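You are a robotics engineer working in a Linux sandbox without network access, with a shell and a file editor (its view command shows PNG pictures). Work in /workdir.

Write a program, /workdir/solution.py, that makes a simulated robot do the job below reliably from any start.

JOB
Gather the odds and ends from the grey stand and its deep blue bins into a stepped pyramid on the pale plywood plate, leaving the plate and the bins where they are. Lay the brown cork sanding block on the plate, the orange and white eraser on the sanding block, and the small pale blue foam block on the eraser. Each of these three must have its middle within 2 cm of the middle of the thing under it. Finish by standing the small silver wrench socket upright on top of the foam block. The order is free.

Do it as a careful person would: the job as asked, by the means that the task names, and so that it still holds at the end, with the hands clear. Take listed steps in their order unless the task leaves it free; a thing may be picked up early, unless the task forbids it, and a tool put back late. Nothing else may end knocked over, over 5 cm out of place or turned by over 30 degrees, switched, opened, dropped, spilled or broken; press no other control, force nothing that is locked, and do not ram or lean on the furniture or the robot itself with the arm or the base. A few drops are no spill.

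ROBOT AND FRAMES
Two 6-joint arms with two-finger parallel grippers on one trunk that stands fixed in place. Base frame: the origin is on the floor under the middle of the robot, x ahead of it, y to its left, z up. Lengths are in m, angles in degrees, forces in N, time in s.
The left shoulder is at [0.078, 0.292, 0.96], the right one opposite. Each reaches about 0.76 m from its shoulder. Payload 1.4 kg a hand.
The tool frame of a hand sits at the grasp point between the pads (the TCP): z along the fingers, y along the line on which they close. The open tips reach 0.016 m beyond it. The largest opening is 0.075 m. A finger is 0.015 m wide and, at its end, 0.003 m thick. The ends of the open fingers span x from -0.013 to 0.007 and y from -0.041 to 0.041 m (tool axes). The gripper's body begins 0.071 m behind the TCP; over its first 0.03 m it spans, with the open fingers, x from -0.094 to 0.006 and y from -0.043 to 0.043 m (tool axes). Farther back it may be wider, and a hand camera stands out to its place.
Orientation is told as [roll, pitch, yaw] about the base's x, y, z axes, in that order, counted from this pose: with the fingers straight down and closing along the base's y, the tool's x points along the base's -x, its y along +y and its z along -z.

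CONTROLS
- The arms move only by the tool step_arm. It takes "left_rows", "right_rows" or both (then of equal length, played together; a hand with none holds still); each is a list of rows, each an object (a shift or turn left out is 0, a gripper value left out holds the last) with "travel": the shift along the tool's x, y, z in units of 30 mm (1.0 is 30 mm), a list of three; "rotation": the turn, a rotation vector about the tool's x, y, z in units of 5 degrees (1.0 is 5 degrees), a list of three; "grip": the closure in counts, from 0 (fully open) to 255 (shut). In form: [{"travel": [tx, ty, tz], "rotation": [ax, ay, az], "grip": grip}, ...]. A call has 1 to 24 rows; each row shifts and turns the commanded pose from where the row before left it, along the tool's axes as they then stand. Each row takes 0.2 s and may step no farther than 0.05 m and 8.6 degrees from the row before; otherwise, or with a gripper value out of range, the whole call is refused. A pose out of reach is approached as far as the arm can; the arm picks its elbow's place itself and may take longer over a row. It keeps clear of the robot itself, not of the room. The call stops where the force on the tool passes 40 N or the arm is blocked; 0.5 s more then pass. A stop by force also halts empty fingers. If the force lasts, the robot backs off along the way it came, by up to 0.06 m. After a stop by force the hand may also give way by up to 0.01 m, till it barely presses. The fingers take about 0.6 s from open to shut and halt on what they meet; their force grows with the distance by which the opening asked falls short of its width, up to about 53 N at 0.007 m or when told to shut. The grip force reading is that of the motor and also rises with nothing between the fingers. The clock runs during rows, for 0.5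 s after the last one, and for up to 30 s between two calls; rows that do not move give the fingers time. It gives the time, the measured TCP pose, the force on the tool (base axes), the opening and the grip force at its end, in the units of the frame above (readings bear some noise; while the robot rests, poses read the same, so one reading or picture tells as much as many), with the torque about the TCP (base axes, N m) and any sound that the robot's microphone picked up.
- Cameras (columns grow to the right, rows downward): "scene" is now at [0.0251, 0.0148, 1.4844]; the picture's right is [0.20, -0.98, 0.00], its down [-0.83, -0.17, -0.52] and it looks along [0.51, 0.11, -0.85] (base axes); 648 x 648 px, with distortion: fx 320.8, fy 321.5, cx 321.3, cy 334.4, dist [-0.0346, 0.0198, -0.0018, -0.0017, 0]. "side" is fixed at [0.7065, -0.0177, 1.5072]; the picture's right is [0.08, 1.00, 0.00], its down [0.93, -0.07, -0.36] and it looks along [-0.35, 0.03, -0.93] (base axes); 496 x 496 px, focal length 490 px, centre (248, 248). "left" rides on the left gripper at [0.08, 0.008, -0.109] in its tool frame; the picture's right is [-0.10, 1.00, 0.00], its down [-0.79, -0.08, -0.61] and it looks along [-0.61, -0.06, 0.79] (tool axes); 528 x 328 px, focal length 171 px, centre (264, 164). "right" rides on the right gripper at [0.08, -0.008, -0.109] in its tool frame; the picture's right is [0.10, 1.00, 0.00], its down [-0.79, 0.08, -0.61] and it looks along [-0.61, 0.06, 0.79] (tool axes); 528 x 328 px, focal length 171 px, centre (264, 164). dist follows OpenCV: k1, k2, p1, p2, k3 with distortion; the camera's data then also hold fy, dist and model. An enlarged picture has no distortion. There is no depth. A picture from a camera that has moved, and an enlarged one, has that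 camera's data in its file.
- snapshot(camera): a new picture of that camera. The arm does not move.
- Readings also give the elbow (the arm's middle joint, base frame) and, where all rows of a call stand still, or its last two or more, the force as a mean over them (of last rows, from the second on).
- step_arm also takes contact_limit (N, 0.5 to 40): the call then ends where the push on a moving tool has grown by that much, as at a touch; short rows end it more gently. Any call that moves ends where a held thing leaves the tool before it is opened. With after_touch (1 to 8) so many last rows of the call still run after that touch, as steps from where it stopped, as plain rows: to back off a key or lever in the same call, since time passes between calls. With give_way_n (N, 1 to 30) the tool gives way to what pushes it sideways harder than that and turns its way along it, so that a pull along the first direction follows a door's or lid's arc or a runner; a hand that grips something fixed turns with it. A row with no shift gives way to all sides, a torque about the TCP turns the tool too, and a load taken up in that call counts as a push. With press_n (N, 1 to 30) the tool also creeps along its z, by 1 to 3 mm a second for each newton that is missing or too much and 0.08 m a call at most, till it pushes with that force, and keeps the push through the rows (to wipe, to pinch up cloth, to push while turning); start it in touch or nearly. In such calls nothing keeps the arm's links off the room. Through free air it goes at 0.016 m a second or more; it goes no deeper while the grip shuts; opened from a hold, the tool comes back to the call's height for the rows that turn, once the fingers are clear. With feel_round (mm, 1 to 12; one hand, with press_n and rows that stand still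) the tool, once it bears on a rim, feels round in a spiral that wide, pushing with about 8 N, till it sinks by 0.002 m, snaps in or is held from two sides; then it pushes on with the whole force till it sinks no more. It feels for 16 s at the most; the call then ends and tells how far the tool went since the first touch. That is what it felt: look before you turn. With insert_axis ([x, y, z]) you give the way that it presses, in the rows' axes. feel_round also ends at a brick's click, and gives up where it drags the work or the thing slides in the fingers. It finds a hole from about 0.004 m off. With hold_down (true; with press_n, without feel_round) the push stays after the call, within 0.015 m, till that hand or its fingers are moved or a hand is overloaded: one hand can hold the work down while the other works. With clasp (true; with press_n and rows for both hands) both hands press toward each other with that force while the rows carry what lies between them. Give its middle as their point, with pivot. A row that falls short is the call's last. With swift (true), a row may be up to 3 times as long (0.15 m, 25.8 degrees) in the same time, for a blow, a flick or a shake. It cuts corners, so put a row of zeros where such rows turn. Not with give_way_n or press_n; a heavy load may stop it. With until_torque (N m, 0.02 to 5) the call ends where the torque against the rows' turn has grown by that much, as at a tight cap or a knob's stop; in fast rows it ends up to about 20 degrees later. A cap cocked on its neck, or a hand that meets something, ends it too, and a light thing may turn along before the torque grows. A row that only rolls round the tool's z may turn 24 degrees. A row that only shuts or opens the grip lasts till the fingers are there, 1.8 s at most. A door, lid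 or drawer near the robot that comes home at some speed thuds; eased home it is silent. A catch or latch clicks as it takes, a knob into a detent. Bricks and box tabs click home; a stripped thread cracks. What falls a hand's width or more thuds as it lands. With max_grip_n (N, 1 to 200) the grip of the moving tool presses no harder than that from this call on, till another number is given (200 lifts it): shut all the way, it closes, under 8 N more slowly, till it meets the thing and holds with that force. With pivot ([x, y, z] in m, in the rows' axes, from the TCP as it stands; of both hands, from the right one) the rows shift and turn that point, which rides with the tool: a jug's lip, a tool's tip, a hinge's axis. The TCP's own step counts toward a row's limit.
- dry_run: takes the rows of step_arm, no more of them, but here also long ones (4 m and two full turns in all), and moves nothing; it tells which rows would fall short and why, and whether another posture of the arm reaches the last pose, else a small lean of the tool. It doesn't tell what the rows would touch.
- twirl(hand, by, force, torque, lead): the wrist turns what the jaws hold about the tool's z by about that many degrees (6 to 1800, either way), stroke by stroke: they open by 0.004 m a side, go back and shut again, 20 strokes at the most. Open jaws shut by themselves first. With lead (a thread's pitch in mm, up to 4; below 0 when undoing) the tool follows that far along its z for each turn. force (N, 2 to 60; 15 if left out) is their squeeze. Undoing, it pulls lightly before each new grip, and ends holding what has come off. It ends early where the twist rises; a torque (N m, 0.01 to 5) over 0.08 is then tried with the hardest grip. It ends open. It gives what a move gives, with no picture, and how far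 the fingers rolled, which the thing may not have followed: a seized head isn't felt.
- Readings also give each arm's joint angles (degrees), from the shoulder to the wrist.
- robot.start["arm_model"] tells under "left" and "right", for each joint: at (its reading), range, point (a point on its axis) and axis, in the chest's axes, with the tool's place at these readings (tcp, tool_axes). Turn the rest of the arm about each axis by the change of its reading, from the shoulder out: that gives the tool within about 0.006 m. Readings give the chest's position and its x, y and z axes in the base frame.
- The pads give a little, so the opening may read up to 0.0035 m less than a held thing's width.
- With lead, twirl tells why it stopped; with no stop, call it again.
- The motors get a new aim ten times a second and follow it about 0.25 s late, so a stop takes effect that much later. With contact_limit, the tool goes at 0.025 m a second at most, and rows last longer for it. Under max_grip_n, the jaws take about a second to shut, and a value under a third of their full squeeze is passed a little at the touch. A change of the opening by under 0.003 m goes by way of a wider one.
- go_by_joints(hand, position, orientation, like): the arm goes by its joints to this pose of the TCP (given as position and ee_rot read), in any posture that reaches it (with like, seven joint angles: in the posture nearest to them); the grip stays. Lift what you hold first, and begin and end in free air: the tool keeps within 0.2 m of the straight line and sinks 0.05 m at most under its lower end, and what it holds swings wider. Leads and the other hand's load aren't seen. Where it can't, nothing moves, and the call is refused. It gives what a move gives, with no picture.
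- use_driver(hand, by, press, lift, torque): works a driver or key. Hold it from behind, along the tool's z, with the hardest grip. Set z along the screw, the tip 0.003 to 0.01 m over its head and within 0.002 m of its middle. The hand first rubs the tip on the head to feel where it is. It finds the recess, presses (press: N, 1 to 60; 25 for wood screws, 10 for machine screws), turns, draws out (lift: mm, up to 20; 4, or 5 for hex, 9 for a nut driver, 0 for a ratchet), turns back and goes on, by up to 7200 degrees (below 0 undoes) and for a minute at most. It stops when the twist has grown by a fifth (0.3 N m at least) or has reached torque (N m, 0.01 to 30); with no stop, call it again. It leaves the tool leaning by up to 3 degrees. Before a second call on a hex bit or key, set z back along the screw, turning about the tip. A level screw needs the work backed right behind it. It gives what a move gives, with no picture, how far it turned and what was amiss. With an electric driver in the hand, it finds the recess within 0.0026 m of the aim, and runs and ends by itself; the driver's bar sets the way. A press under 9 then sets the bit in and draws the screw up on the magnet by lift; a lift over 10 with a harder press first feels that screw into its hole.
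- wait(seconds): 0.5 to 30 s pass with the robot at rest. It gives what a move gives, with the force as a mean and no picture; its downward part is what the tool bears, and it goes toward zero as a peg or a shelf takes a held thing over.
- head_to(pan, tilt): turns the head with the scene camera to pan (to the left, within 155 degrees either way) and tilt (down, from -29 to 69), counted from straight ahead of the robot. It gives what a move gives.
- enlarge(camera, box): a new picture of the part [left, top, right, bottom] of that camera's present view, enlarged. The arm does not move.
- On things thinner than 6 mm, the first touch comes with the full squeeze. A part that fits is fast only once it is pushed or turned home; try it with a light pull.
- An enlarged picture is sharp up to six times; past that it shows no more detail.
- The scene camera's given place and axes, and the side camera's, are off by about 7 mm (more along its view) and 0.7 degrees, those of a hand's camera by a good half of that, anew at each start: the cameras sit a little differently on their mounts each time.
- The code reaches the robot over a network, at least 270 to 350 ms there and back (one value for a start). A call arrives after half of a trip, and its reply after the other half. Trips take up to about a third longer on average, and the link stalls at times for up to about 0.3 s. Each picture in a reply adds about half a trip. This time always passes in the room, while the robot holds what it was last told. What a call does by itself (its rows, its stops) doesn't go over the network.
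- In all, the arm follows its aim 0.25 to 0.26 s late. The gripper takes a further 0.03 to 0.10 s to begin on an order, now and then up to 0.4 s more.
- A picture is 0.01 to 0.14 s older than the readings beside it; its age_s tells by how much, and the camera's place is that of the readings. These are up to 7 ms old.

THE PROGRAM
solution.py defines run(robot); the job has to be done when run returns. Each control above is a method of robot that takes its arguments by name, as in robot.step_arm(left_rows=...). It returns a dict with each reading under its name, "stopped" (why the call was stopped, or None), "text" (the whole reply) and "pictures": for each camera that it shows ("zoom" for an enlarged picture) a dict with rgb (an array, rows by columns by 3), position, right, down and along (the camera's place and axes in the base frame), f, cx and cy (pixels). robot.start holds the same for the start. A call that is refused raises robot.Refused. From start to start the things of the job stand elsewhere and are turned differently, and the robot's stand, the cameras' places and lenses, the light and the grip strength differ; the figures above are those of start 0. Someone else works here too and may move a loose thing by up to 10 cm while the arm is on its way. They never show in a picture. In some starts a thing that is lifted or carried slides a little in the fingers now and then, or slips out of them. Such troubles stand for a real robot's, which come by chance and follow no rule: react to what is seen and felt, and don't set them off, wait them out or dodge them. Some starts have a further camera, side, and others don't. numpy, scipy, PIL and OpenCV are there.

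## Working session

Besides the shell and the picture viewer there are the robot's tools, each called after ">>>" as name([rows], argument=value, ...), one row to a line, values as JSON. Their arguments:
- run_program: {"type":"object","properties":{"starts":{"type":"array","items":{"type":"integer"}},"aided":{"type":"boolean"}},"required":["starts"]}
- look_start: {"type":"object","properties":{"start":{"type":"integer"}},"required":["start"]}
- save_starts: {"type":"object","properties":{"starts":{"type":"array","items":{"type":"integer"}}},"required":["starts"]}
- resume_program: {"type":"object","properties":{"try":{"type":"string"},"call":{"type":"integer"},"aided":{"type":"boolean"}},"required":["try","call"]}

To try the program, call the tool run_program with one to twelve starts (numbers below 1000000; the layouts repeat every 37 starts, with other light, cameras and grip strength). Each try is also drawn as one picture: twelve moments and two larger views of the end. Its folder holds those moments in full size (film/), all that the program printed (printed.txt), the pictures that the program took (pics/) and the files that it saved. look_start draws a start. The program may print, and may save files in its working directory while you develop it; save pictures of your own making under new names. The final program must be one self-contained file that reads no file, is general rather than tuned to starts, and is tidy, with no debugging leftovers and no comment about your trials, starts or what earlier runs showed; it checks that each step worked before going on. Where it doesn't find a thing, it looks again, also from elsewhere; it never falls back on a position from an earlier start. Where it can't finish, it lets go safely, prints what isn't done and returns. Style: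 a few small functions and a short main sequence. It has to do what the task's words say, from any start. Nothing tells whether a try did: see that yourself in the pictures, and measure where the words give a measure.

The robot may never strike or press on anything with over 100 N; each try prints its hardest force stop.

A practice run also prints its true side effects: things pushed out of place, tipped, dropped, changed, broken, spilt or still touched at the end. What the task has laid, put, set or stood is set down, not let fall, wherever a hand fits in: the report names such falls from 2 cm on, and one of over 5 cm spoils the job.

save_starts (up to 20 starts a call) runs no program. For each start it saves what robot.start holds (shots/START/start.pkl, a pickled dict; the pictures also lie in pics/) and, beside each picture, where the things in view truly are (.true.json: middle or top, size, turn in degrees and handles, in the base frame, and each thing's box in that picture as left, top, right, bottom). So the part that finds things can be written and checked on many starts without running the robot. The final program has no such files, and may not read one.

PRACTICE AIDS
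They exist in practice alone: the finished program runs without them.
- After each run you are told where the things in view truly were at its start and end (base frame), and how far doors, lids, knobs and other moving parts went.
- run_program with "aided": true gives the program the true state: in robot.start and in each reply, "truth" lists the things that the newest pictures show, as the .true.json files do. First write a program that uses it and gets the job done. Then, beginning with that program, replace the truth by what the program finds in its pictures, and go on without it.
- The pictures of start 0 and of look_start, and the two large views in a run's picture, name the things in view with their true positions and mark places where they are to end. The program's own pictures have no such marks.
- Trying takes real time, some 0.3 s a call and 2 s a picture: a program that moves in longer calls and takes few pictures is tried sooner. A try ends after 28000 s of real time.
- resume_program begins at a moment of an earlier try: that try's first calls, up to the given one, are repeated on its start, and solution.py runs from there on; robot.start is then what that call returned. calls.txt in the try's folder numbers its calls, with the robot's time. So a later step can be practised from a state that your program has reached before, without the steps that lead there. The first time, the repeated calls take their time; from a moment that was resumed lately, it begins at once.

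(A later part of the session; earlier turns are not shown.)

```bash
cd /workdir && ./build.sh && wc -l src/*.py tail.py && cat src/a_base.py src/b_view.py
```

```text
1965 solution.py
  341 src/a_base.py
  228 src/b_view.py
  293 src/c_arm.py
  293 src/d_cell.py
  316 src/e_plan.py
  372 src/f_work.py
  122 tail.py
 1965 total
"""Stack cork block, eraser, foam block and wrench socket on the plywood plate.

The head camera surveys the stand. The hand cameras then guide every grip and every
set-down, and the same pictures calibrate the arms, whose readings are off by degrees.
"""
import contextlib
import functools
import itertools
from collections import namedtuple

import cv2
import numpy as np
from scipy.spatial.transform import Rotation

UP = np.array([0.0, 0.0, 1.0])
STAND_TOP = 0.600
WORK_AREA = np.array([(0.20, -0.58), (0.82, 0.48)])
STACK = ["plate", "block", "eraser", "foam", "socket"]
SIZES = {"plate": (0.160, 0.090, 0.012), "block": (0.110, 0.062, 0.030),
         "eraser": (0.062, 0.022, 0.012), "foam": (0.035, 0.025, 0.022),
         "socket": (0.0185, 0.0185, 0.028), "bin": (0.235, 0.150, 0.125), "stand": (0.60, 0.64, 0.0)}
ROUNDING = {"plate": 0.0, "block": 0.003, "eraser": 0.001, "foam": 0.0005, "bin": 0.002}
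BIN_FLOOR, BIN_WALL = 0.004, 0.003
# Boxes as (low corner, high corner). A bin's back wall has a ledge; its low front wall is at +x.
BIN_WALLS = [((-0.1175, -0.075, -0.0625), (0.1175, -0.072, 0.0625)),
             ((-0.1175, 0.072, -0.0625), (0.1175, 0.075, 0.0625)),
             ((-0.1175, -0.075, -0.0625), (-0.1145, 0.075, 0.0625)),
             ((-0.1175, -0.075, 0.045), (-0.109, 0.075, 0.0625)),
             ((0.1135, -0.075, -0.0625), (0.1175, 0.075, 0.0))]
TRAY = ((0.172, -0.161, 0.0), (0.28, 0.083, 0.075))  # from the foot of the far bin, turned by 11 degrees
BENCH = ((0.19, -0.025, 0.0), (1.0, 0.5, 0.14))  # this and the next two from the middle of the stand
RACK = ((-0.8, 0.335, -0.6), (0.3, 1.0, 0.33))
WALL = ((-1.0, -1.5, -0.6), (1.0, -0.57, 1.5))
TRUNK = ((-0.5, -0.5, 0.0), (0.166, 0.5, 1.0))  # this and the next in the base frame
BELOW = ((-1.0, -1.5, 0.0), (1.5, 1.5, STAND_TOP))

WIDEST = 0.075
FINGERS_DOWN = np.diag([-1.0, 1.0, -1.0])
# Sections of a finger in the tool frame: z, least x, greatest x, thickness.
FINGER = np.array([(0.016, -0.010, 0.005, 0.0043), (-0.008, -0.028, 0.005, 0.0081),
                   (-0.02, -0.037, 0.005, 0.0123), (-0.04, -0.058, 0.006, 0.0197),
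                   (-0.06, -0.094, 0.007, 0.026), (-0.075, -0.094, 0.007, 0.026)])


class Trouble(Exception):
    """A step did not work out."""


# ---------------------------------------------------------------- geometry

def turn(vector):
    return Rotation.from_rotvec(vector).as_matrix()


def turn_vector(matrix):
    return Rotation.from_matrix(matrix).as_rotvec()


def about(axis, degrees):
    """Rotation, or rotations, about the x (0), y (1) or z (2) axis."""
    angle, i, j = np.radians(degrees), (axis + 1) % 3, (axis + 2) % 3
    matrix = np.zeros(np.shape(angle) + (3, 3))
    matrix[..., axis, axis] = 1.0
    matrix[..., i, i] = matrix[..., j, j] = np.cos(angle)
    matrix[..., j, i], matrix[..., i, j] = np.sin(angle), -np.sin(angle)
    return matrix


def length(v):
    return np.linalg.norm(v, axis=-1)


def unit(v):
    return v / np.maximum(length(v), 1e-12)[..., None]


def ramp(value, zero, one):
    return np.clip((value - zero) / (one - zero), 0.0, 1.0)


def grid(*axes):
    return np.stack(np.meshgrid(*axes, indexing="ij"), -1).reshape(-1, len(axes)).astype(float)


def pose_of(position=(0, 0, 0), axes=np.eye(3)):
    """The 4 x 4 matrix, or matrices, of a pose."""
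    position, axes = np.asarray(position, float), np.asarray(axes, float)
    pose = np.zeros(np.broadcast_shapes(position.shape[:-1], axes.shape[:-2]) + (4, 4))
    pose[..., :3, :3], pose[..., :3, 3], pose[..., 3, 3] = axes, position, 1.0
    return pose


def apply(pose, points):
    return np.asarray(points) @ np.swapaxes(pose[..., :3, :3], -1, -2) + pose[..., None, :3, 3]


def nudged(pose, twist):
    """The pose shifted by twist[:3] and turned about its own origin by twist[3:]."""
    return pose_of(pose[..., :3, 3] + twist[..., :3], turn(twist[..., 3:]) @ pose[..., :3, :3])


def raised(pose, height, slant=0.0):
    """The pose lifted; past the first 25 mm it also drifts sideways by `slant` times the height."""
    return pose_of(pose[..., :3, 3] + height * UP + np.maximum(height - 0.025, 0) * slant, pose[..., :3, :3])


def twist_between(a, b):
    rotation = b[..., :3, :3] @ np.swapaxes(a[..., :3, :3], -1, -2)
    return np.concatenate([b[..., :3, 3] - a[..., :3, 3], turn_vector(rotation)], -1)


def straight(a, b, count=20):
    return nudged(a, np.linspace(0, 1, count)[:, None] * twist_between(a, b))


def lever(arm):
    """Turns a twist about one point into the same motion told about a point `arm` away."""
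    matrix = np.eye(6)
    matrix[:3, 3:] = np.cross(np.eye(3), arm).T
    return matrix


def spread(shift, height, tilt, yaw):
    """Covariance of a twist from standard deviations in metres and degrees."""
    return np.diag(np.r_[shift, shift, height, np.radians([tilt, tilt, yaw])] ** 2)


def placed(pose, spans, grow=0.0):
    """Boxes, each (pose, half size), from their low and high corners in a frame."""
    return [(pose @ pose_of(np.add(low, high) / 2), np.subtract(high, low) / 2 + grow) for low, high in spans]


def hidden_by(boxes, eye, points):
    """Which points lie behind or inside one of the boxes."""
    hidden = np.zeros(len(points), bool)
    for pose, half in boxes:
        start = (eye - pose[:3, 3]) @ pose[:3, :3]
        way = (points - eye) @ pose[:3, :3] + 1e-12
        a, b = (-half - start) / way, (half - start) / way
        enter, leave = np.minimum(a, b).max(1), np.maximum(a, b).min(1)
        hidden |= (enter < leave) & (enter < 1) & (leave > 0)
    return hidden


def distance_to(boxes, points):
    """Distance of each point from the nearest box; negative inside."""
    least = np.ones(points.shape[:-1], np.float32)
    low, high = points.reshape(-1, 3).min(0), points.reshape(-1, 3).max(0)
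    for pose, half in boxes:
        reach = np.abs(pose[:3, :3]) @ half + 0.04
        if np.all(pose[:3, 3] + reach > low) and np.all(pose[:3, 3] - reach < high):
            x, y, z = (np.abs(points @ np.float32(axis) - float(pose[:3, 3] @ axis)) - float(size)
                       for axis, size in zip(pose[:3, :3].T, half))
            outside = np.sqrt(np.maximum(x, 0) ** 2 + np.maximum(y, 0) ** 2 + np.maximum(z, 0) ** 2)
            least = np.minimum(least, outside + np.minimum(np.maximum(np.maximum(x, y), z), 0))
    return least


# ---------------------------------------------------------------- shapes

class Thing:
    """A box of known size. The pose is that of its middle."""

    def __init__(self, kind, pose):
        self.kind, self.pose = kind, pose
        self.half = np.array(SIZES[kind]) / 2
        self.merit = 0.0  # how well it matched the picture in which it was found

    def correct(self, twist):
        self.pose = nudged(self.pose, twist)

    @property
    def colour(self):
        return self.kind

    @property
    def middle(self):
        return self.pose[:3, 3]

    @property
    def top(self):
        return self.middle[2] + self.extent(UP)

    @property
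    def foot(self):
        return self.middle[2] - self.extent(UP)

    def extent(self, way):
        """How far it reaches from its middle in a direction."""
        return np.abs(way @ self.pose[:3, :3]) @ self.half

    def covers(self, points, margin=0.0):
        """Whether it is over or under the points."""
        offset = (points - self.middle) * (1, 1, 0)
        return np.all(np.abs(offset @ self.pose[:3, :3]) < self.half + margin, -1)

    def boxes(self, grow=0.0):
        return [(self.pose, self.half + grow)]

    def outline(self, eye, pose):
        """Short pieces (n x 2 x 3) of the edges seen from eye and, on the silhouette, the way out."""
        pieces, outward = [], []
        for a, b, out in self.edges((eye - pose[:3, 3]) @ pose[:3, :3]):
            cuts = np.linspace(a, b, int(np.clip(length(b - a) / 0.012, 1, 6)) + 1)
            pieces += list(zip(cuts, cuts[1:]))
            outward += [out] * (len(cuts) - 1)
        return apply(pose, np.reshape(pieces, (-1, 2, 3))), np.reshape(outward, (-1, 3)) @ pose[:3, :3].T

    def edges(self, eye):
        radius = ROUNDING[self.kind]
        for along, signs in itertools.product(range(3), grid((-1, 1), (-1, 1))):
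            normals = np.eye(3)[[(along + 1) % 3, (along + 2) % 3]] * signs[:, None]
            corner, way = normals.sum(0), np.eye(3)[along]
            middle = corner * (self.half - radius)
            facing = normals @ (eye - middle) > 0
            if facing.any() and not (facing.all() and self.kind == "block"):
                out = corner if facing.all() else np.cross(way, eye - middle)
                middle = middle + radius * unit(out) * np.sign(out @ corner)
                reach = way * (self.half - radius - 0.001)
                yield middle - reach, middle + reach, corner * (not facing.all())

    def marks(self, eye, pose, gap):
        """Points that should show its own colour from eye, and points that should not."""
        pieces, outward = self.outline(eye, pose)
        outer = outward.any(1)
        a, b = pieces[outer, 0], pieces[outer, 1]
        out = unit(np.cross(b - a, eye - a))
        out *= np.sign((outward[outer] * out).sum(1, keepdims=True))
        depth = min(0.012, 0.7 * np.median(self.half))
        return [np.vstack([a + part * (b - a) + side * (gap + away * depth) * out
                           for part, away in ((0.2, 0.0), (0.8, 0.35), (0.5, 1.0))]) for side in (-1, 1)]

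    def neutral_marks(self):
        """Points in its own frame that must look white or grey."""
        return np.zeros((0, 3))


class Eraser(Thing):
    """White at its +x end, with an orange sleeve round the rest."""

    def edges(self, eye):
        yield from super().edges(eye)
        for face, across in (np.eye(3)[[1, 2]], np.eye(3)[[2, 1]]):
            if abs(eye @ face) - self.half @ face > 0.2 * length(eye):
                middle = self.half * (np.sign(eye @ face) * face + (0.29, 0, 0))
                yield middle - 0.7 * self.half * across, middle + 0.7 * self.half * across, np.zeros(3)

    def marks(self, eye, pose, gap):
        inside, outside = super().marks(eye, pose, gap)
        along = (inside - pose[:3, 3]) @ pose[:3, 0] / self.half[0]
        return inside[along < 0.2], np.vstack([outside, inside[along > 0.5]])

    def neutral_marks(self):
        return self.half * grid((0.6, 0.8), (-0.4, 0, 0.4), [0])


class Bin(Thing):
    """An open box with a low front wall."""

    def boxes(self, grow=0.0):
        return placed(self.pose, BIN_WALLS, grow)

    def edges(self, eye):
        for a, b, out in super().edges(np.r_[eye[:2], max(eye[2], self.half[2] + 0.001)]):
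            low_rim = min(a[2], b[2]) > 0 and min(a[0], b[0]) > 0
            yield (a * (1, 1, 0), b * (1, 1, 0), out) if low_rim else (a, b, out)


class Stand(Thing):
    """The stand's top, known by its far right corner. Its boxes are the bench and the tray at its far side."""

    def __init__(self, bins):
        near, far = sorted((other.middle for other in bins), key=length)
        axes = about(2, np.degrees(np.arctan2(*(far - near)[1::-1])))
        super().__init__("stand", pose_of(axes @ (far @ axes[:, 0] + 0.025, 0.11, STAND_TOP), axes))
        self.far_bin = pose_of(np.r_[far[:2], STAND_TOP], about(2, 11) @ axes)

    def boxes(self, grow=0.0):
        return placed(self.pose, [BENCH], grow) + placed(self.far_bin, [TRAY], grow)

    def edges(self, eye):
        corner = self.half * (1, -1, 0)
        yield corner, corner - (0.35, 0, 0), np.array([0, -1, 0])
        yield corner, corner + (0, 0.17, 0), np.array([1, 0, 0])


class Tube(Thing):
    """The socket: a cylinder along z. Upright it shows a dark hole, on its side only glints."""

    @property
    def colour(self):
        return "hole" if abs(self.pose[2, 2]) > 0.6 else "glint"

    def extent(self, way):
        local = np.abs(way @ self.pose[:3, :3])
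        return self.half[0] * np.hypot(local[0], local[1]) + self.half[2] * local[2]

    def edges(self, eye):
        radius, end = self.half[0], UP * self.half[2] * np.sign(eye[2])
        ring = about(2, np.degrees(np.arctan2(eye[1], eye[0])) + np.arange(-90, 271, 30))[:, :, 0]
        end_in_view = abs(eye[2]) - self.half[2] > 0.2 * length(eye)
        for k, (a, b) in enumerate(zip(1.02 * radius * ring, 1.02 * radius * ring[1:])):
            if k < 6:
                yield a - end, b - end, a - end
            if k < 6 or end_in_view:
                yield a + end, b + end, (a + end) * (k >= 6 or not end_in_view)
            if end_in_view:
                yield 0.76 * a + end, 0.76 * b + end, 0 * a
        for side in ring[[0, 6]] * radius:
            yield side - 0.9 * end, side + 0.9 * end, side

    def neutral_marks(self):
        return grid([0], [0], (-0.008, -0.003, 0.003, 0.008))

    def marks(self, eye, pose, gap):
        if self.colour == "glint":
            return super().marks(eye, pose, 0.003)[0], super().marks(eye, pose, 0.012)[1]
        end = UP * self.half[2] * np.sign((eye - pose[:3, 3]) @ pose[:3, 2])
        ring = about(2, np.arange(0, 360, 20))[:, :, 0]
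        return [apply(pose, np.vstack([radius * ring for radius in radii]) + end)
                for radii in ((0.002, 0.005), (0.0085, 0.012))]


class Fingers(Thing):
    """Both fingers as the hand's own camera sees them."""

    def __init__(self, opening, pose):
        self.kind, self.pose, self.half = "fingers", pose, np.full(3, 0.004)
        z, back, front, thickness = FINGER.T
        sections = [np.c_[x, opening / 2 + y, z] for x in (back, front) for y in (0 * z + 0.001, thickness)]
        self.corners = np.array([np.multiply(sections, (1, side, 1)) for side in (1, -1)])

    def edges(self, eye):
        for (inner, _, tip, outer), out in zip(self.corners, np.array([(0, 1, 0), (0, -1, 0)])):
            yield tip[0] - 0.001 * out, outer[0] - 0.001 * out, UP
            yield from ((a, b, -out) for a, b in zip(inner, inner[1:3]))
            yield from ((a, b, out) for a, b in zip(outer, outer[1:4]))


def make_thing(kind, pose):
    return {"bin": Bin, "eraser": Eraser, "socket": Tube}.get(kind, Thing)(kind, pose)


# ---------------------------------------------------------------- pictures

Fit = namedtuple("Fit", "twist information contrast strength")
NO_FIT = Fit(np.zeros(6), np.zeros((6, 6)), 0.0, 0.0)
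SURE_EDGES = {"hole": 0.48, "eraser": 0.56, "foam": 0.56}  # edge strength that chance does not reach
BIN_SHADE = np.float32([(0.0, 0.0), (-0.06, 0.17)])  # shift of red and blue in plain light and deep in a bin


def sample(image, pixels):
    """Bilinear samples of an image; NaN outside it."""
    flat = np.asarray(pixels, np.float32).reshape(-1, 2)
    padded = np.vstack([flat, np.zeros((-len(flat) % 512 + 512, 2), np.float32)]).reshape(-1, 512, 2)
    values = cv2.remap(image, padded, None, cv2.INTER_LINEAR, borderValue=(np.nan,) * 4)
    return values.reshape((-1,) + image.shape[2:])[:len(flat)].reshape(np.shape(pixels)[:-1] + image.shape[2:])


def mean_of_known(values, axis, least):
    """Mean that skips NaN; NaN itself where fewer than `least` values are known."""
    known = np.isfinite(values).sum(axis)
    return np.where(known >= least, np.nansum(values, axis) / np.maximum(known, 1), np.nan)


def busyness(image, weight, scale):
    """0 where the image is smooth or has straight edges only, about 1 where weighty edges run all ways."""
    slopes = np.array(np.gradient(image[..., 0]))
    down, right = slopes / (np.hypot(*slopes) + 0.04) * cv2.erode(np.nan_to_num(weight[..., 0]), np.ones((5, 5)))
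    a, b, c = (cv2.GaussianBlur(part, (0, 0), 0.004 * scale) for part in (down ** 2, down * right, right ** 2))
    return 3 * np.sqrt(np.maximum((a + c) / 2 - np.hypot((a - c) / 2, b), 0))[..., None]


def camera_pose(picture):
    left, _, right = np.linalg.svd(np.array([picture["right"], picture["down"], picture["along"]]).T)
    return pose_of(picture["position"], left @ right)


class View:
    """One picture with the best known pose of its camera (x right, y down, z ahead)."""

    def __init__(self, picture, pose):
        self.pose, self.focal = pose, picture["f"]
        self.centre = np.array([picture["cx"], picture["cy"]]) - 0.5
        self.rgb = np.array(picture["rgb"], np.float32)
        self.masked = np.zeros(self.rgb.shape[:2], np.uint8)
        self.shades, self.logs, self.maps = None, None, {}
        self.usual_scale = 0.9 * self.focal / max(self.eye[2] - STAND_TOP, 0.1)

    @property
    def eye(self):
        return self.pose[:3, 3]

    def pixels(self, points):
        local = (points - self.eye) @ self.pose[:3, :3]
        return local[..., :2] / np.maximum(local[..., 2:], 1e-4) * self.focal + self.centre

    def scale(self, point):
        """Pixels per metre at a point."""
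        return self.focal / max((point - self.eye) @ self.pose[:3, 2], 0.02)

    def mask(self, points):
        """Ignore the part of the picture that these points enclose."""
        hull = cv2.convexHull(np.int32(np.clip(self.pixels(points), -4000, 4000).round()))
        cv2.fillConvexPoly(self.masked, hull, 1)
        cv2.polylines(self.masked, [hull], True, 1, 5)
        for image in (self.shades, self.logs):
            image[self.masked > 0] = np.nan
        self.maps = {}

    def balance(self, spot, white):
        """Takes out the colour cast, judged by the grey stand near a spot. Gives that cast."""
        near = np.linspace(-0.16, 0.16, 40)
        colours = sample(cv2.blur(self.rgb, (3, 3)), self.pixels(grid(spot[0] + near, spot[1] + near, [STAND_TOP])))
        colours = colours[np.nan_to_num(colours[:, 1]) > 90]
        tints = colours / colours[:, 1:2]
        for window in (0.14, 0.08, 0.05):
            alike = tints[np.abs(tints / (np.ones(3) if white is None else white) - 1).max(1) < window]
            if len(alike) > 150:
                white = np.median(alike, 0)
        rgb = self.rgb / np.float32(1.0 if white is None else white)
        grey = rgb.mean(2, keepdims=True)
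        self.shades = cv2.GaussianBlur(np.dstack([grey, 2 * (rgb - grey)]), (0, 0), 0.6)
        self.logs = np.log(cv2.GaussianBlur(rgb, (0, 0), 1.0) + 1)
        return white

    def likeness(self, kind):
        """For each pixel and each kind of light, how much its colour is that of this kind of thing."""
        if kind not in self.maps:
            light, shades = self.logs[..., 1:2], BIN_SHADE[:2 if kind in ("block", "foam", "white") else 1]
            red, blue = self.logs[..., :1] - light - shades[:, 0], self.logs[..., 2:] - light - shades[:, 1]
            self.maps[kind] = np.float32({
                "plate": lambda: ramp(blue, -0.08, -0.16) * ramp(red, 0.21, 0.15),
                "block": lambda: ramp(blue, -0.18, -0.3) * ramp(red, 0.13, 0.2),
                "eraser": lambda: ramp(red, 0.26, 0.38) * ramp(blue, 0.15, -0.05),
                "foam": lambda: ramp(red, -0.03, -0.07) * ramp(blue, 0.26, 0.14) * ramp(blue, -0.12, -0.04),
                "bin": lambda: ramp(blue - red, 0.08, 0.2) * ramp(blue + 2 * red, 0.5, 0.3),
                "stand": lambda: light - 2 * np.hypot(red, blue),
                "fingers": lambda: -light - 2 * np.hypot(red, blue),
                "white": lambda: ramp(np.hypot(red, blue), 0.3, 0.18),
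                "hole": lambda: -light - 2 * np.maximum(blue - red, 0) + (light - 5) * ramp(red - blue, 0.3, 0.5),
                "glint": lambda: busyness(light, self.likeness("white"), self.usual_scale),
            }[kind]())
        return self.maps[kind]

    def contrast(self, kind, inside, outside):
        """How much more the inside pixels look like this kind than the outside ones, row by row."""
        a, b = (mean_of_known(sample(self.likeness(kind), pixels), -2, max(6, 0.25 * pixels.shape[-2]))
                for pixels in (inside, outside))
        return np.nan_to_num(a - b).max(-1)


def best_twist(score, start, doubt, prior, weight, count):
    """Random search round `start` for the twist with the best score that the prior allows."""
    chance, shape, inverse = np.random.default_rng(0), np.linalg.cholesky(doubt).T, np.linalg.inv(prior)
    for size in (1.0, 0.6, 0.35, 0.2):
        tries = start + size * np.vstack([np.zeros(6), chance.normal(size=(count, 6)) @ shape])
        scores = score(tries)
        index = np.argmax(scores - weight * ((tries @ inverse) * tries).sum(1))
        start = tries[index]
    return start, scores[index]


def in_view(view, points, boxes):
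    return np.isfinite(sample(view.shades, view.pixels(points))[:, 0]) & ~hidden_by(boxes, view.eye, points)


def marks_in_view(view, thing, pose, boxes):
    marks = thing.marks(view.eye, pose, 1.5 / view.scale(thing.middle))
    return [points[in_view(view, points, boxes)] for points in marks]


def colour_fit(view, thing, boxes, prior):
    """Moves the thing until it covers its own colour in the picture. Gives (twist, contrast)."""
    scale, marks = view.scale(thing.middle), marks_in_view(view, thing, thing.pose, boxes)
    if min(map(len, marks)) < 8:
        return np.zeros(6), 0.0
    across = np.hstack([view.pose[:3, :2].T, np.zeros((2, 3))])
    reach = 3 * np.sqrt(np.linalg.eigvalsh(across @ prior @ across.T).max()) + 0.002
    shifts = grid(*[np.linspace(-reach, reach, 2 * int(np.clip(reach / 0.002, 2, 22)) + 1)] * 2)
    contrast = view.contrast(thing.colour, *(view.pixels(points) + scale * shifts[:, None] for points in marks))
    shift = shifts[np.argmax(contrast - 0.08 * (length(shifts) / reach) ** 2)]
    start = prior @ across.T @ np.linalg.solve(across @ prior @ across.T + 1e-7 * np.eye(2), shift)
    doubt = np.linalg.inv(np.linalg.inv(prior) + across.T @ across / min(0.006, 0.3 * np.median(thing.half)) ** 2)

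    def score(twists):
        moves = nudged(pose_of(thing.middle), twists)
        return view.contrast(thing.colour, *(view.pixels(apply(moves, points - thing.middle)) for points in marks))

    return best_twist(score, start, doubt, prior, 0.004, 200)


def edge_profiles(view, thing, pose, boxes, offsets):
    """Edge strength across each visible piece of the outline, and how a twist moves each piece."""
    pieces, _ = thing.outline(view.eye, pose)
    middles, ends = pieces.mean(1), view.pixels(pieces)
    way = ends[:, 1] - ends[:, 0]
    across = unit(way)[:, ::-1] * (1, -1)
    marks = ends[:, None, 0] + np.linspace(0.08, 0.92, 7)[:, None] * way[:, None]
    steps = np.r_[offsets[0] - np.array([1.0, 0.5]), offsets, offsets[-1] + np.array([0.5, 1.0])]
    shades = mean_of_known(sample(view.shades, marks[:, None] + steps[:, None, None] * across[:, None, None]), 2, 4)
    step = length(shades[:, 4:] - shades[:, :-4]) / (np.nan_to_num(shades[..., 0]).max(1)[:, None] + 25)
    seen = np.isfinite(step[:, np.abs(offsets) <= 1]).all(1) & (length(way) > 1.5)
    seen &= ((middles - view.eye) @ view.pose[:3, 2] > 0.02) & ~hidden_by(boxes, view.eye, middles)
    shift = np.stack([((view.pixels(middles + 1e-5 * e) - view.pixels(middles)) * across).sum(1) * 1e5
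                      for e in np.eye(3)], 1)
    step = np.nan_to_num(step[seen])
    return step / (step + 0.15), np.hstack([shift, np.cross(middles - pose[:3, 3], shift)])[seen]


def nearest_peaks(profiles, offsets, expected):
    """Place and height of the strongest peak of each profile near where it is expected."""
    before, here, after = profiles[:, :-2], profiles[:, 1:-1], profiles[:, 2:]
    is_peak = (here >= before) & (here > after) & (before > 0) & (after > 0)
    nearness = np.exp(-0.5 * ((offsets[1:-1] - expected[:, None]) / 1.5) ** 2)
    at = np.arange(len(profiles)), np.argmax(here * is_peak * nearness, 1)
    part = 0.5 * (after[at] - before[at]) / np.maximum(2 * here[at] - before[at] - after[at], 1e-6)
    return offsets[1:-1][at[1]] + 0.5 * np.clip(part, -0.5, 0.5), here[at] * is_peak[at]


def edge_step(profiles, motion, offsets, twist, prior, blur):
    """One round of laying the outline on the edges. Gives (twist, information, edge strength)."""
    inverse, rows = np.linalg.inv(prior), np.arange(len(profiles))

    def score(twists):
        cells = np.round(2 * ((twists - twist) @ motion.T - offsets[0])).astype(int)
        return np.pad(profiles, ((0, 0), (1, 1)))[rows, np.clip(cells + 1, 0, len(offsets) + 1)].sum(1)

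    doubt = np.linalg.inv(inverse + 4 * motion.T @ motion / (len(motion) * offsets[-1] ** 2))
    change = best_twist(score, twist, doubt, prior, 0.12, 400)[0] - twist
    peaks, heights = nearest_peaks(profiles, offsets, motion @ change)
    for _ in range(4):
        weights = ramp(heights, 0.15, 0.5) / blur ** 2 / (1 + ((peaks - motion @ change) / (1.5 * blur)) ** 2)
        information = motion.T @ (motion * weights[:, None])
        change = np.linalg.solve(inverse + information, motion.T @ (weights * peaks) - inverse @ twist)
    return twist + change, information / 2, np.mean(heights * (np.abs(peaks - motion @ change) < 2 * blur))


def edge_fit(view, thing, boxes, prior, twist, contrast):
    scale = view.scale(thing.middle)
    blur = np.hypot(0.45, scale * (0.002 if thing.kind == "bin" else 0.0006))
    for width in (2.0 + 0.002 * scale, 1.5 + 0.0007 * scale):
        offsets = np.arange(-np.ceil(2 * width), np.ceil(2 * width) + 1) / 2
        profiles, motion = edge_profiles(view, thing, nudged(thing.pose, twist), boxes, offsets)
        if len(profiles) < 3:
            return NO_FIT
        twist, information, strength = edge_step(profiles, motion, offsets, twist, prior, blur)
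    return Fit(twist, information, contrast, strength)


def fit(view, thing, boxes, prior):
    """Finds the twist, of covariance `prior`, that lays the thing on its image; boxes may hide it."""
    twist, contrast = colour_fit(view, thing, boxes, prior)
    found = edge_fit(view, thing, boxes, prior, twist, contrast) if contrast > 0.2 else NO_FIT
    if contrast < 0.5 and thing.colour in SURE_EDGES:
        # Deep in a bin or close under the hand the colours fade, and only sharp edges tell.
        by_edges = edge_fit(view, thing, boxes, prior, np.zeros(6), 0.55)
        found = by_edges if by_edges.strength > max(SURE_EDGES[thing.colour], found.strength - 0.05) else found
    elif contrast > 0.2 and found.strength < 0.68:
        # A side in deep shade misleads the colour fit.
        by_edges = edge_fit(view, thing, boxes, prior, np.zeros(6), contrast)
        marks = marks_in_view(view, thing, nudged(thing.pose, by_edges.twist), boxes)
        if by_edges.strength > found.strength + 0.04 and view.contrast(thing.colour, *map(view.pixels, marks)) > 0.6 * contrast:
            found = by_edges
    neutral = apply(nudged(thing.pose, found.twist), thing.neutral_marks())
    neutral = view.pixels(neutral[in_view(view, neutral, boxes)])
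    if len(neutral) > 2 and np.nan_to_num(sample(view.likeness("white"), neutral)).mean(0).max() < 0.3:
        return NO_FIT
    return found
```

```bash
cd /workdir && cat src/d_cell.py
```

```text
# ---------------------------------------------------------------- seeing the work

SIDES = np.array([np.eye(3), about(0, 180), about(0, 90), about(0, -90), about(1, 90), about(1, -90)])
RESTS = {"bin": [0], "plate": [0], "block": [0, 2], "eraser": [0, 2], "foam": [0, 2, 4], "socket": [0, 2]}
RESTING = spread(0.02, 0.0003, 0.2, 8.0)  # doubt about a thing just found lying flat
# How a held thing may have moved: slide, swing, doubts about shift, swing and skew, and how readily that is believed.
SEATS = [(0.0, 0.0, 0.0015, 0.04, 0.015, 0.13),  # not at all
         (0.0, 0.0, 0.0035, 0.03, 0.015, 0.03),  # shifted
         *[(0.006, swing, 0.0015, 0.04, 0.015, 0.0) for swing in (-0.16, 0.0, 0.16)],  # slid down and swung
         (0.003, 0.0, 0.006, 0.15, 0.12, -0.1)]  # askew


def rests_on(thing, support):
    return abs(thing.foot - support.top) < 0.004 and support.covers(thing.middle)


class Cell:
    """The robot and what it knows of the things on the stand."""

    def __init__(self, robot):
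        self.robot, self.belief = robot, Belief()
        self.head = Head(robot, self.belief)
        self.arms = [Arm(robot, hand, self.belief) for hand in ("left", "right")]
        self.things, self.bins, self.stand, self.lost_at = {}, [], None, []
        self.handled = set()  # kinds that may have fallen on another side

    def others(self, thing=None):
        return [other for other in [*self.things.values(), *self.bins] if other is not thing]

    def boxes(self, but=None, grow=0.0):
        return [box for other in [*self.others(), self.stand] if other not in (but, None) for box in other.boxes(grow)]

    def screens(self, thing):
        """The boxes that may hide a thing; what it lies on does not."""
        return [(pose, half) for pose, half in self.boxes(self.things.get(thing.kind, thing), 0.001)
                if pose[2, 3] + np.abs(pose[2, :3]) @ half > thing.foot + 0.006]

    def bounds(self):
        """Boxes for what hems the work in."""
        return placed(pose_of(), [BELOW, TRUNK]) + (placed(self.stand.pose, [RACK, WALL]) if self.stand else [])

    def enter(self, thing, covariance):
        self.belief.loosen(thing, covariance, keep=0.0)
        if thing.kind == "bin":
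            self.bins.append(thing)
        else:
            self.things[thing.kind] = thing

    def forget(self, thing):
        if thing.kind == "bin":
            self.bins.remove(thing)
        else:
            self.things.pop(thing.kind, None)

    def lose(self, thing):
        """Forgets a thing and notes where to look for it first."""
        self.forget(thing)
        spot = thing.middle
        for other in self.bins:
            if other.covers(thing.middle):
                self.belief.loosen(other, spread(0.006, 0.0003, 0.2, 2.0))
                spot = other.middle
        if all(length((spot - other)[:2]) > 0.06 for other in self.lost_at):
            self.lost_at.append(spot)

    def load_on(self, thing):
        return [other for other in self.things.values() if rests_on(other, thing)]

    def doubt_stack(self):
        """Allows for the things on the plate having been nudged, the uppermost and the narrow most of all."""
        for thing in self.others(self.things.get("plate")):
            if thing.kind != "bin" and thing.foot > STAND_TOP + 0.008:
                share = 1.0 if not self.load_on(thing) else 0.5 if thing.kind == "eraser" else 0.08
                self.belief.loosen(thing, share * spread(0.004, 0.0002, 0.1, 4.0))

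    def ground(self, kind, points):
        """The height of what a thing of this kind would lie on at these points."""
        height = np.full(points.shape[:-1], STAND_TOP)
        below = [] if kind == "bin" else self.bins + [self.things[k] for k in STACK[:STACK.index(kind)] if k in self.things]
        for other in below:
            top = STAND_TOP + BIN_FLOOR if other.kind == "bin" else other.top
            height = np.where(other.covers(points), np.maximum(height, top), height)
        return height


def is_good(found, least=1.0):
    return found.contrast > 0.3 * least and found.strength > 0.3 * least


def merit(found):
    return min(found.contrast, 1.0) + 2 * found.strength


def expectation(cell, source, thing):
    """How the thing's place in a camera's view depends on what is unknown, and the doubt about it."""
    offset = thing.middle - source.camera()[:3, 3]
    links = {part: -lever(offset) @ link for part, link in source.camera_errors().items()}
    links[thing] = np.eye(6)
    return links, cell.belief.doubt(links) + spread(0.0007, 0.0007, 0.3, 0.4)


def observe(cell, source, view, thing, least=1.0):
    """Looks for a thing where it is believed to be and learns from it. Tells if it was there."""
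    view.pose = source.camera()
    links, prior = expectation(cell, source, thing)
    found = fit(view, thing, cell.screens(thing), prior)
    if not is_good(found, least) or found.twist @ np.linalg.solve(prior, found.twist) > 40:
        return False
    cell.belief.update(links, prior, found)
    view.pose = source.camera()
    return True


def doubt_posture(cell, arm, view, thing):
    """Allows for a larger error of the arm where that fits the thing's edges clearly better."""
    links, prior = expectation(cell, arm, thing)
    extra = spread(0.005, 0.005, 2.0, 1.0)
    tight, loose = (fit(view, thing, cell.screens(thing), doubt)
                    for doubt in (prior, prior + links[arm.drift] @ extra @ links[arm.drift].T))
    if loose.contrast > 0.8 and loose.strength > max(0.55, tight.strength + (0.035 if thing.kind == "block" else 0.06)):
        cell.belief.loosen(arm.drift, extra)


def share_in_view(cell, view, thing):
    """How much of the thing's own colour, and of its surroundings, the picture is sure to show."""
    screens = [(raised(pose, 0.004), half) for pose, half in cell.screens(thing)]
    return min(in_view(view, points, screens).mean() for points in thing.marks(view.eye, thing.pose, 0.001))


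def likely_spots(cell, view, model, area):
    """Places in an area for the thing's middle at which the picture has its colour."""
    spacing = np.clip(0.2 * np.median(model.half), 0.002, 0.008)
    spots = grid(*(np.arange(low, high, spacing) for low, high in area.T), [0])
    spots = spots[cell.stand.covers(spots, 0.02)] if cell.stand else spots
    spots[:, 2] = cell.ground(model.kind, spots) + model.extent(UP)
    if model.kind == "socket":
        return socket_spots(cell, view, model, spots)
    near = cv2.dilate(np.nan_to_num(view.likeness(model.colour)[..., 0]), np.ones((9, 9)))
    return spots[sample(near, view.pixels(spots)) > 0.5]


def socket_spots(cell, view, model, spots):
    """The free spots that stand out most from a ring round them, but for those in a bin that is none of ours."""
    lift, rim, most = (model.half[2], 0.0088, 30) if model.colour == "hole" else (0.0, 0.028, 300)

    def ring(colour, radius, count):
        offsets = radius * about(2, np.arange(count) * 360 / count)[:, :, 0] + lift * UP
        return sample(view.likeness(colour), view.pixels(spots[:, None] + offsets))[..., 0]

    def relief(count):
        return np.sort(ring(model.colour, 0, 1) - ring(model.colour, rim, count), 1)[:, 0 if lift else count // 3]

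    spots = spots[relief(4) > 0.2]
    if not len(spots):
        return spots
    foreign = np.nan_to_num(ring("bin", 0.02, 12)).mean(1) > 0.4
    for other in cell.bins:
        foreign &= ~other.covers(spots, 0.05)
    free = distance_to(cell.boxes(), np.float32(spots + 0.003 * UP)) > 0.006
    scores = np.where(free & ~foreign & ~hidden_by(cell.boxes(), view.eye, spots + lift * UP), relief(12), 0)
    best = np.argsort(-scores)[:most]
    return spots[best[scores[best] > 0.2]]


def candidates(cell, view, kind, area, rest):
    """The poses within an area, resting on the side `rest`, that best match the picture's colours."""
    model = make_thing(kind, pose_of(axes=rest))
    spots = likely_spots(cell, view, model, area)
    if not len(spots):
        return []
    yaws = [0] if model.colour == "hole" else np.arange(0, 360 if kind == "eraser" else 180, 15)
    scores, centre = [], spots.mean(0)
    for yaw in yaws:
        marks = model.marks(view.eye, pose_of(centre, about(2, yaw) @ rest), 1.5 / view.scale(centre))
        marks = [points[::len(points) // 36 + 1] - centre for points in marks]
        scores.append(view.contrast(model.colour, *(view.pixels(spots[:, None] + points) for points in marks)))
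    best, poses = np.max(scores, 0), []
    for _ in range(6):
        index = np.argmax(best)
        if best[index] > 0.25:
            poses.append(pose_of(spots[index], about(2, yaws[np.argmax(scores, 0)[index]]) @ rest))
        best[length(spots - spots[index]) < min(model.half[1] + 0.005, 0.04)] = 0
    turns = {"bin": (0, 180), "glint": range(0, 180, 30)}.get(model.colour, [0])
    return [pose_of(pose[:3, 3], about(2, yaw) @ pose[:3, :3]) for pose in poses for yaw in turns]


def search(cell, view, kind, area):
    """What in an area may be a thing of this kind, the best first."""
    finds, rests = [], RESTS[kind] if kind in cell.handled else [0]
    for pose in [pose for rest in SIDES[rests] for pose in candidates(cell, view, kind, area, rest)]:
        thing = make_thing(kind, pose)
        for _ in range(2):
            found = fit(view, thing, cell.screens(thing), spread(0.006, 0.003, 0.5, 8.0))
            thing.correct(found.twist * (1, 1, 0, 0, 0, 1))
        thing.pose[2, 3] += cell.ground(kind, thing.middle) - thing.foot
        taken = kind == "bin" and any(other.covers(thing.middle, 0.06) for other in cell.bins)
        if is_good(found) and not taken and (kind != "socket" or share_in_view(cell, view, thing) > 0.6):
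            thing.merit = merit(found) - (0.22 if kind == "foam" else 0.06) * (abs(pose[2, 2]) < 0.5)
            finds.append(thing)
    return sorted(finds, key=lambda thing: -thing.merit)


def locate(cell, source, view, kind, area):
    """Finds a thing in a picture and takes it into the belief. Tells if it was found."""
    view.pose = source.camera()
    finds = search(cell, view, kind, area)
    for _ in range(3):
        if finds:
            best, spot = finds[:1], finds[0].middle
            finds = [other for other in finds if length(other.middle - spot) > 0.02]
            if max(SIZES[kind]) < 0.08:
                view = source.close_up(corners(around(spot, 0.06)))
                best = search(cell, view, kind, around(spot, 0.025))[:1]
            for thing in best:
                cell.enter(thing, RESTING)
                if observe(cell, source, view, thing, 1.45 if thing.colour == "hole" else 1.3):
                    return True
                cell.forget(thing)
    return False


def locate_stand(cell, view):
    """The bins stand in a row along the stand, which tells where to look for its corner."""
    cell.stand = Stand(cell.bins)
    cell.belief.loosen(cell.stand, spread(0.035, 0.0003, 0.1, 2.0))
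    observe(cell, cell.head, view, cell.stand, 0.7)


def corners(area):
    return grid(*area.T, [STAND_TOP])


def around(point, reach):
    return point[:2] + np.array([[-reach], [reach]])


def refit_held(arm, view):
    """Finds how the held thing now sits between the fingers."""
    down, fits = -arm.pose()[2, :3] * (1, 0, 1), []
    for slide, swing, play, sway, skew, bonus in SEATS:
        thing = make_thing(arm.held.kind, nudged(arm.held.pose, np.r_[slide * down, 0, swing, 0]))
        found = fit(view, thing, [], np.diag(np.array([play, 0.0005, play, skew, sway, skew]) ** 2))
        if is_good(found, 1.3):
            fits.append((found.strength + 0.3 * min(found.contrast, 1) + bonus, nudged(thing.pose, found.twist)))
    if fits:
        arm.held.pose = max(fits, key=lambda item: item[0])[1]


def has_moved(cell, arm, view, thing):
    """Whether the picture shows the thing clearly better somewhere else."""
    here = fit(view, thing, cell.screens(thing), expectation(cell, arm, thing)[1])
    if merit(here) > 2.1:
        return length(here.twist[:2]) > 0.03
    return any(length(other.middle - thing.middle) > 0.03 and other.merit > max(1.94, merit(here) + 0.34)
               for other in search(cell, view, thing.kind, around(thing.middle, 0.11)))


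def is_amiss(cell, source, view, thing):
    """Whether a thing that was not made out is truly gone from its place, or only half hidden."""
    share = share_in_view(cell, view, thing)
    if share > 0.6:
        cell.belief.loosen(thing, spread(0.008, 0.001, 1.0, 8.0))
        return not observe(cell, source, view, thing, 1.2)
    return share > 0.3 and colour_fit(view, thing, cell.screens(thing), spread(0.002, 0.002, 0.5, 2.0))[1] < 0.25


def look(cell, arm, wanted=None):
    """Takes a hand camera picture and learns from all it shows. The wanted thing must not be amiss."""
    picture = cell.robot.snapshot(camera=arm.hand)["pictures"][arm.hand]
    view = arm.view(picture, cell.things["plate"].middle if "plate" in cell.things else WORK_AREA.mean(0))
    if arm.held:
        refit_held(arm, view)
    arm.hide_load(view)
    if wanted and wanted.kind in ("block", "eraser", "foam") and share_in_view(cell, view, wanted) > 0.4:
        doubt_posture(cell, arm, view, wanted)
        if not cell.load_on(wanted) and has_moved(cell, arm, view, wanted):
            cell.lose(wanted)
            raise Trouble(f"the {wanted.kind} has been moved")
    seen, unseen = [], []
    for thing in sorted(cell.others(), key=lambda other: (other is not wanted, other.kind == "bin", length(other.middle - view.eye))):
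        if view.scale(thing.middle) > 400 and share_in_view(cell, view, thing) > 0.25:
            least = 1.0 if thing is wanted else 1.75 if thing.kind == "eraser" else 1.3
            (seen if observe(cell, arm, view, thing, least) else unseen).append(thing)
    if wanted in unseen and is_amiss(cell, arm, view, wanted):
        for thing in sorted(unseen, key=lambda other: -other.top):
            if thing is wanted or (thing.kind != "bin" and not cell.load_on(thing) and is_amiss(cell, arm, view, thing)):
                cell.lose(thing)
        if not seen and (wanted.kind == "plate" or len(unseen) > 2):
            arm.forget_errors()
        raise Trouble(f"the {wanted.kind} is not where it was")
    return view
```

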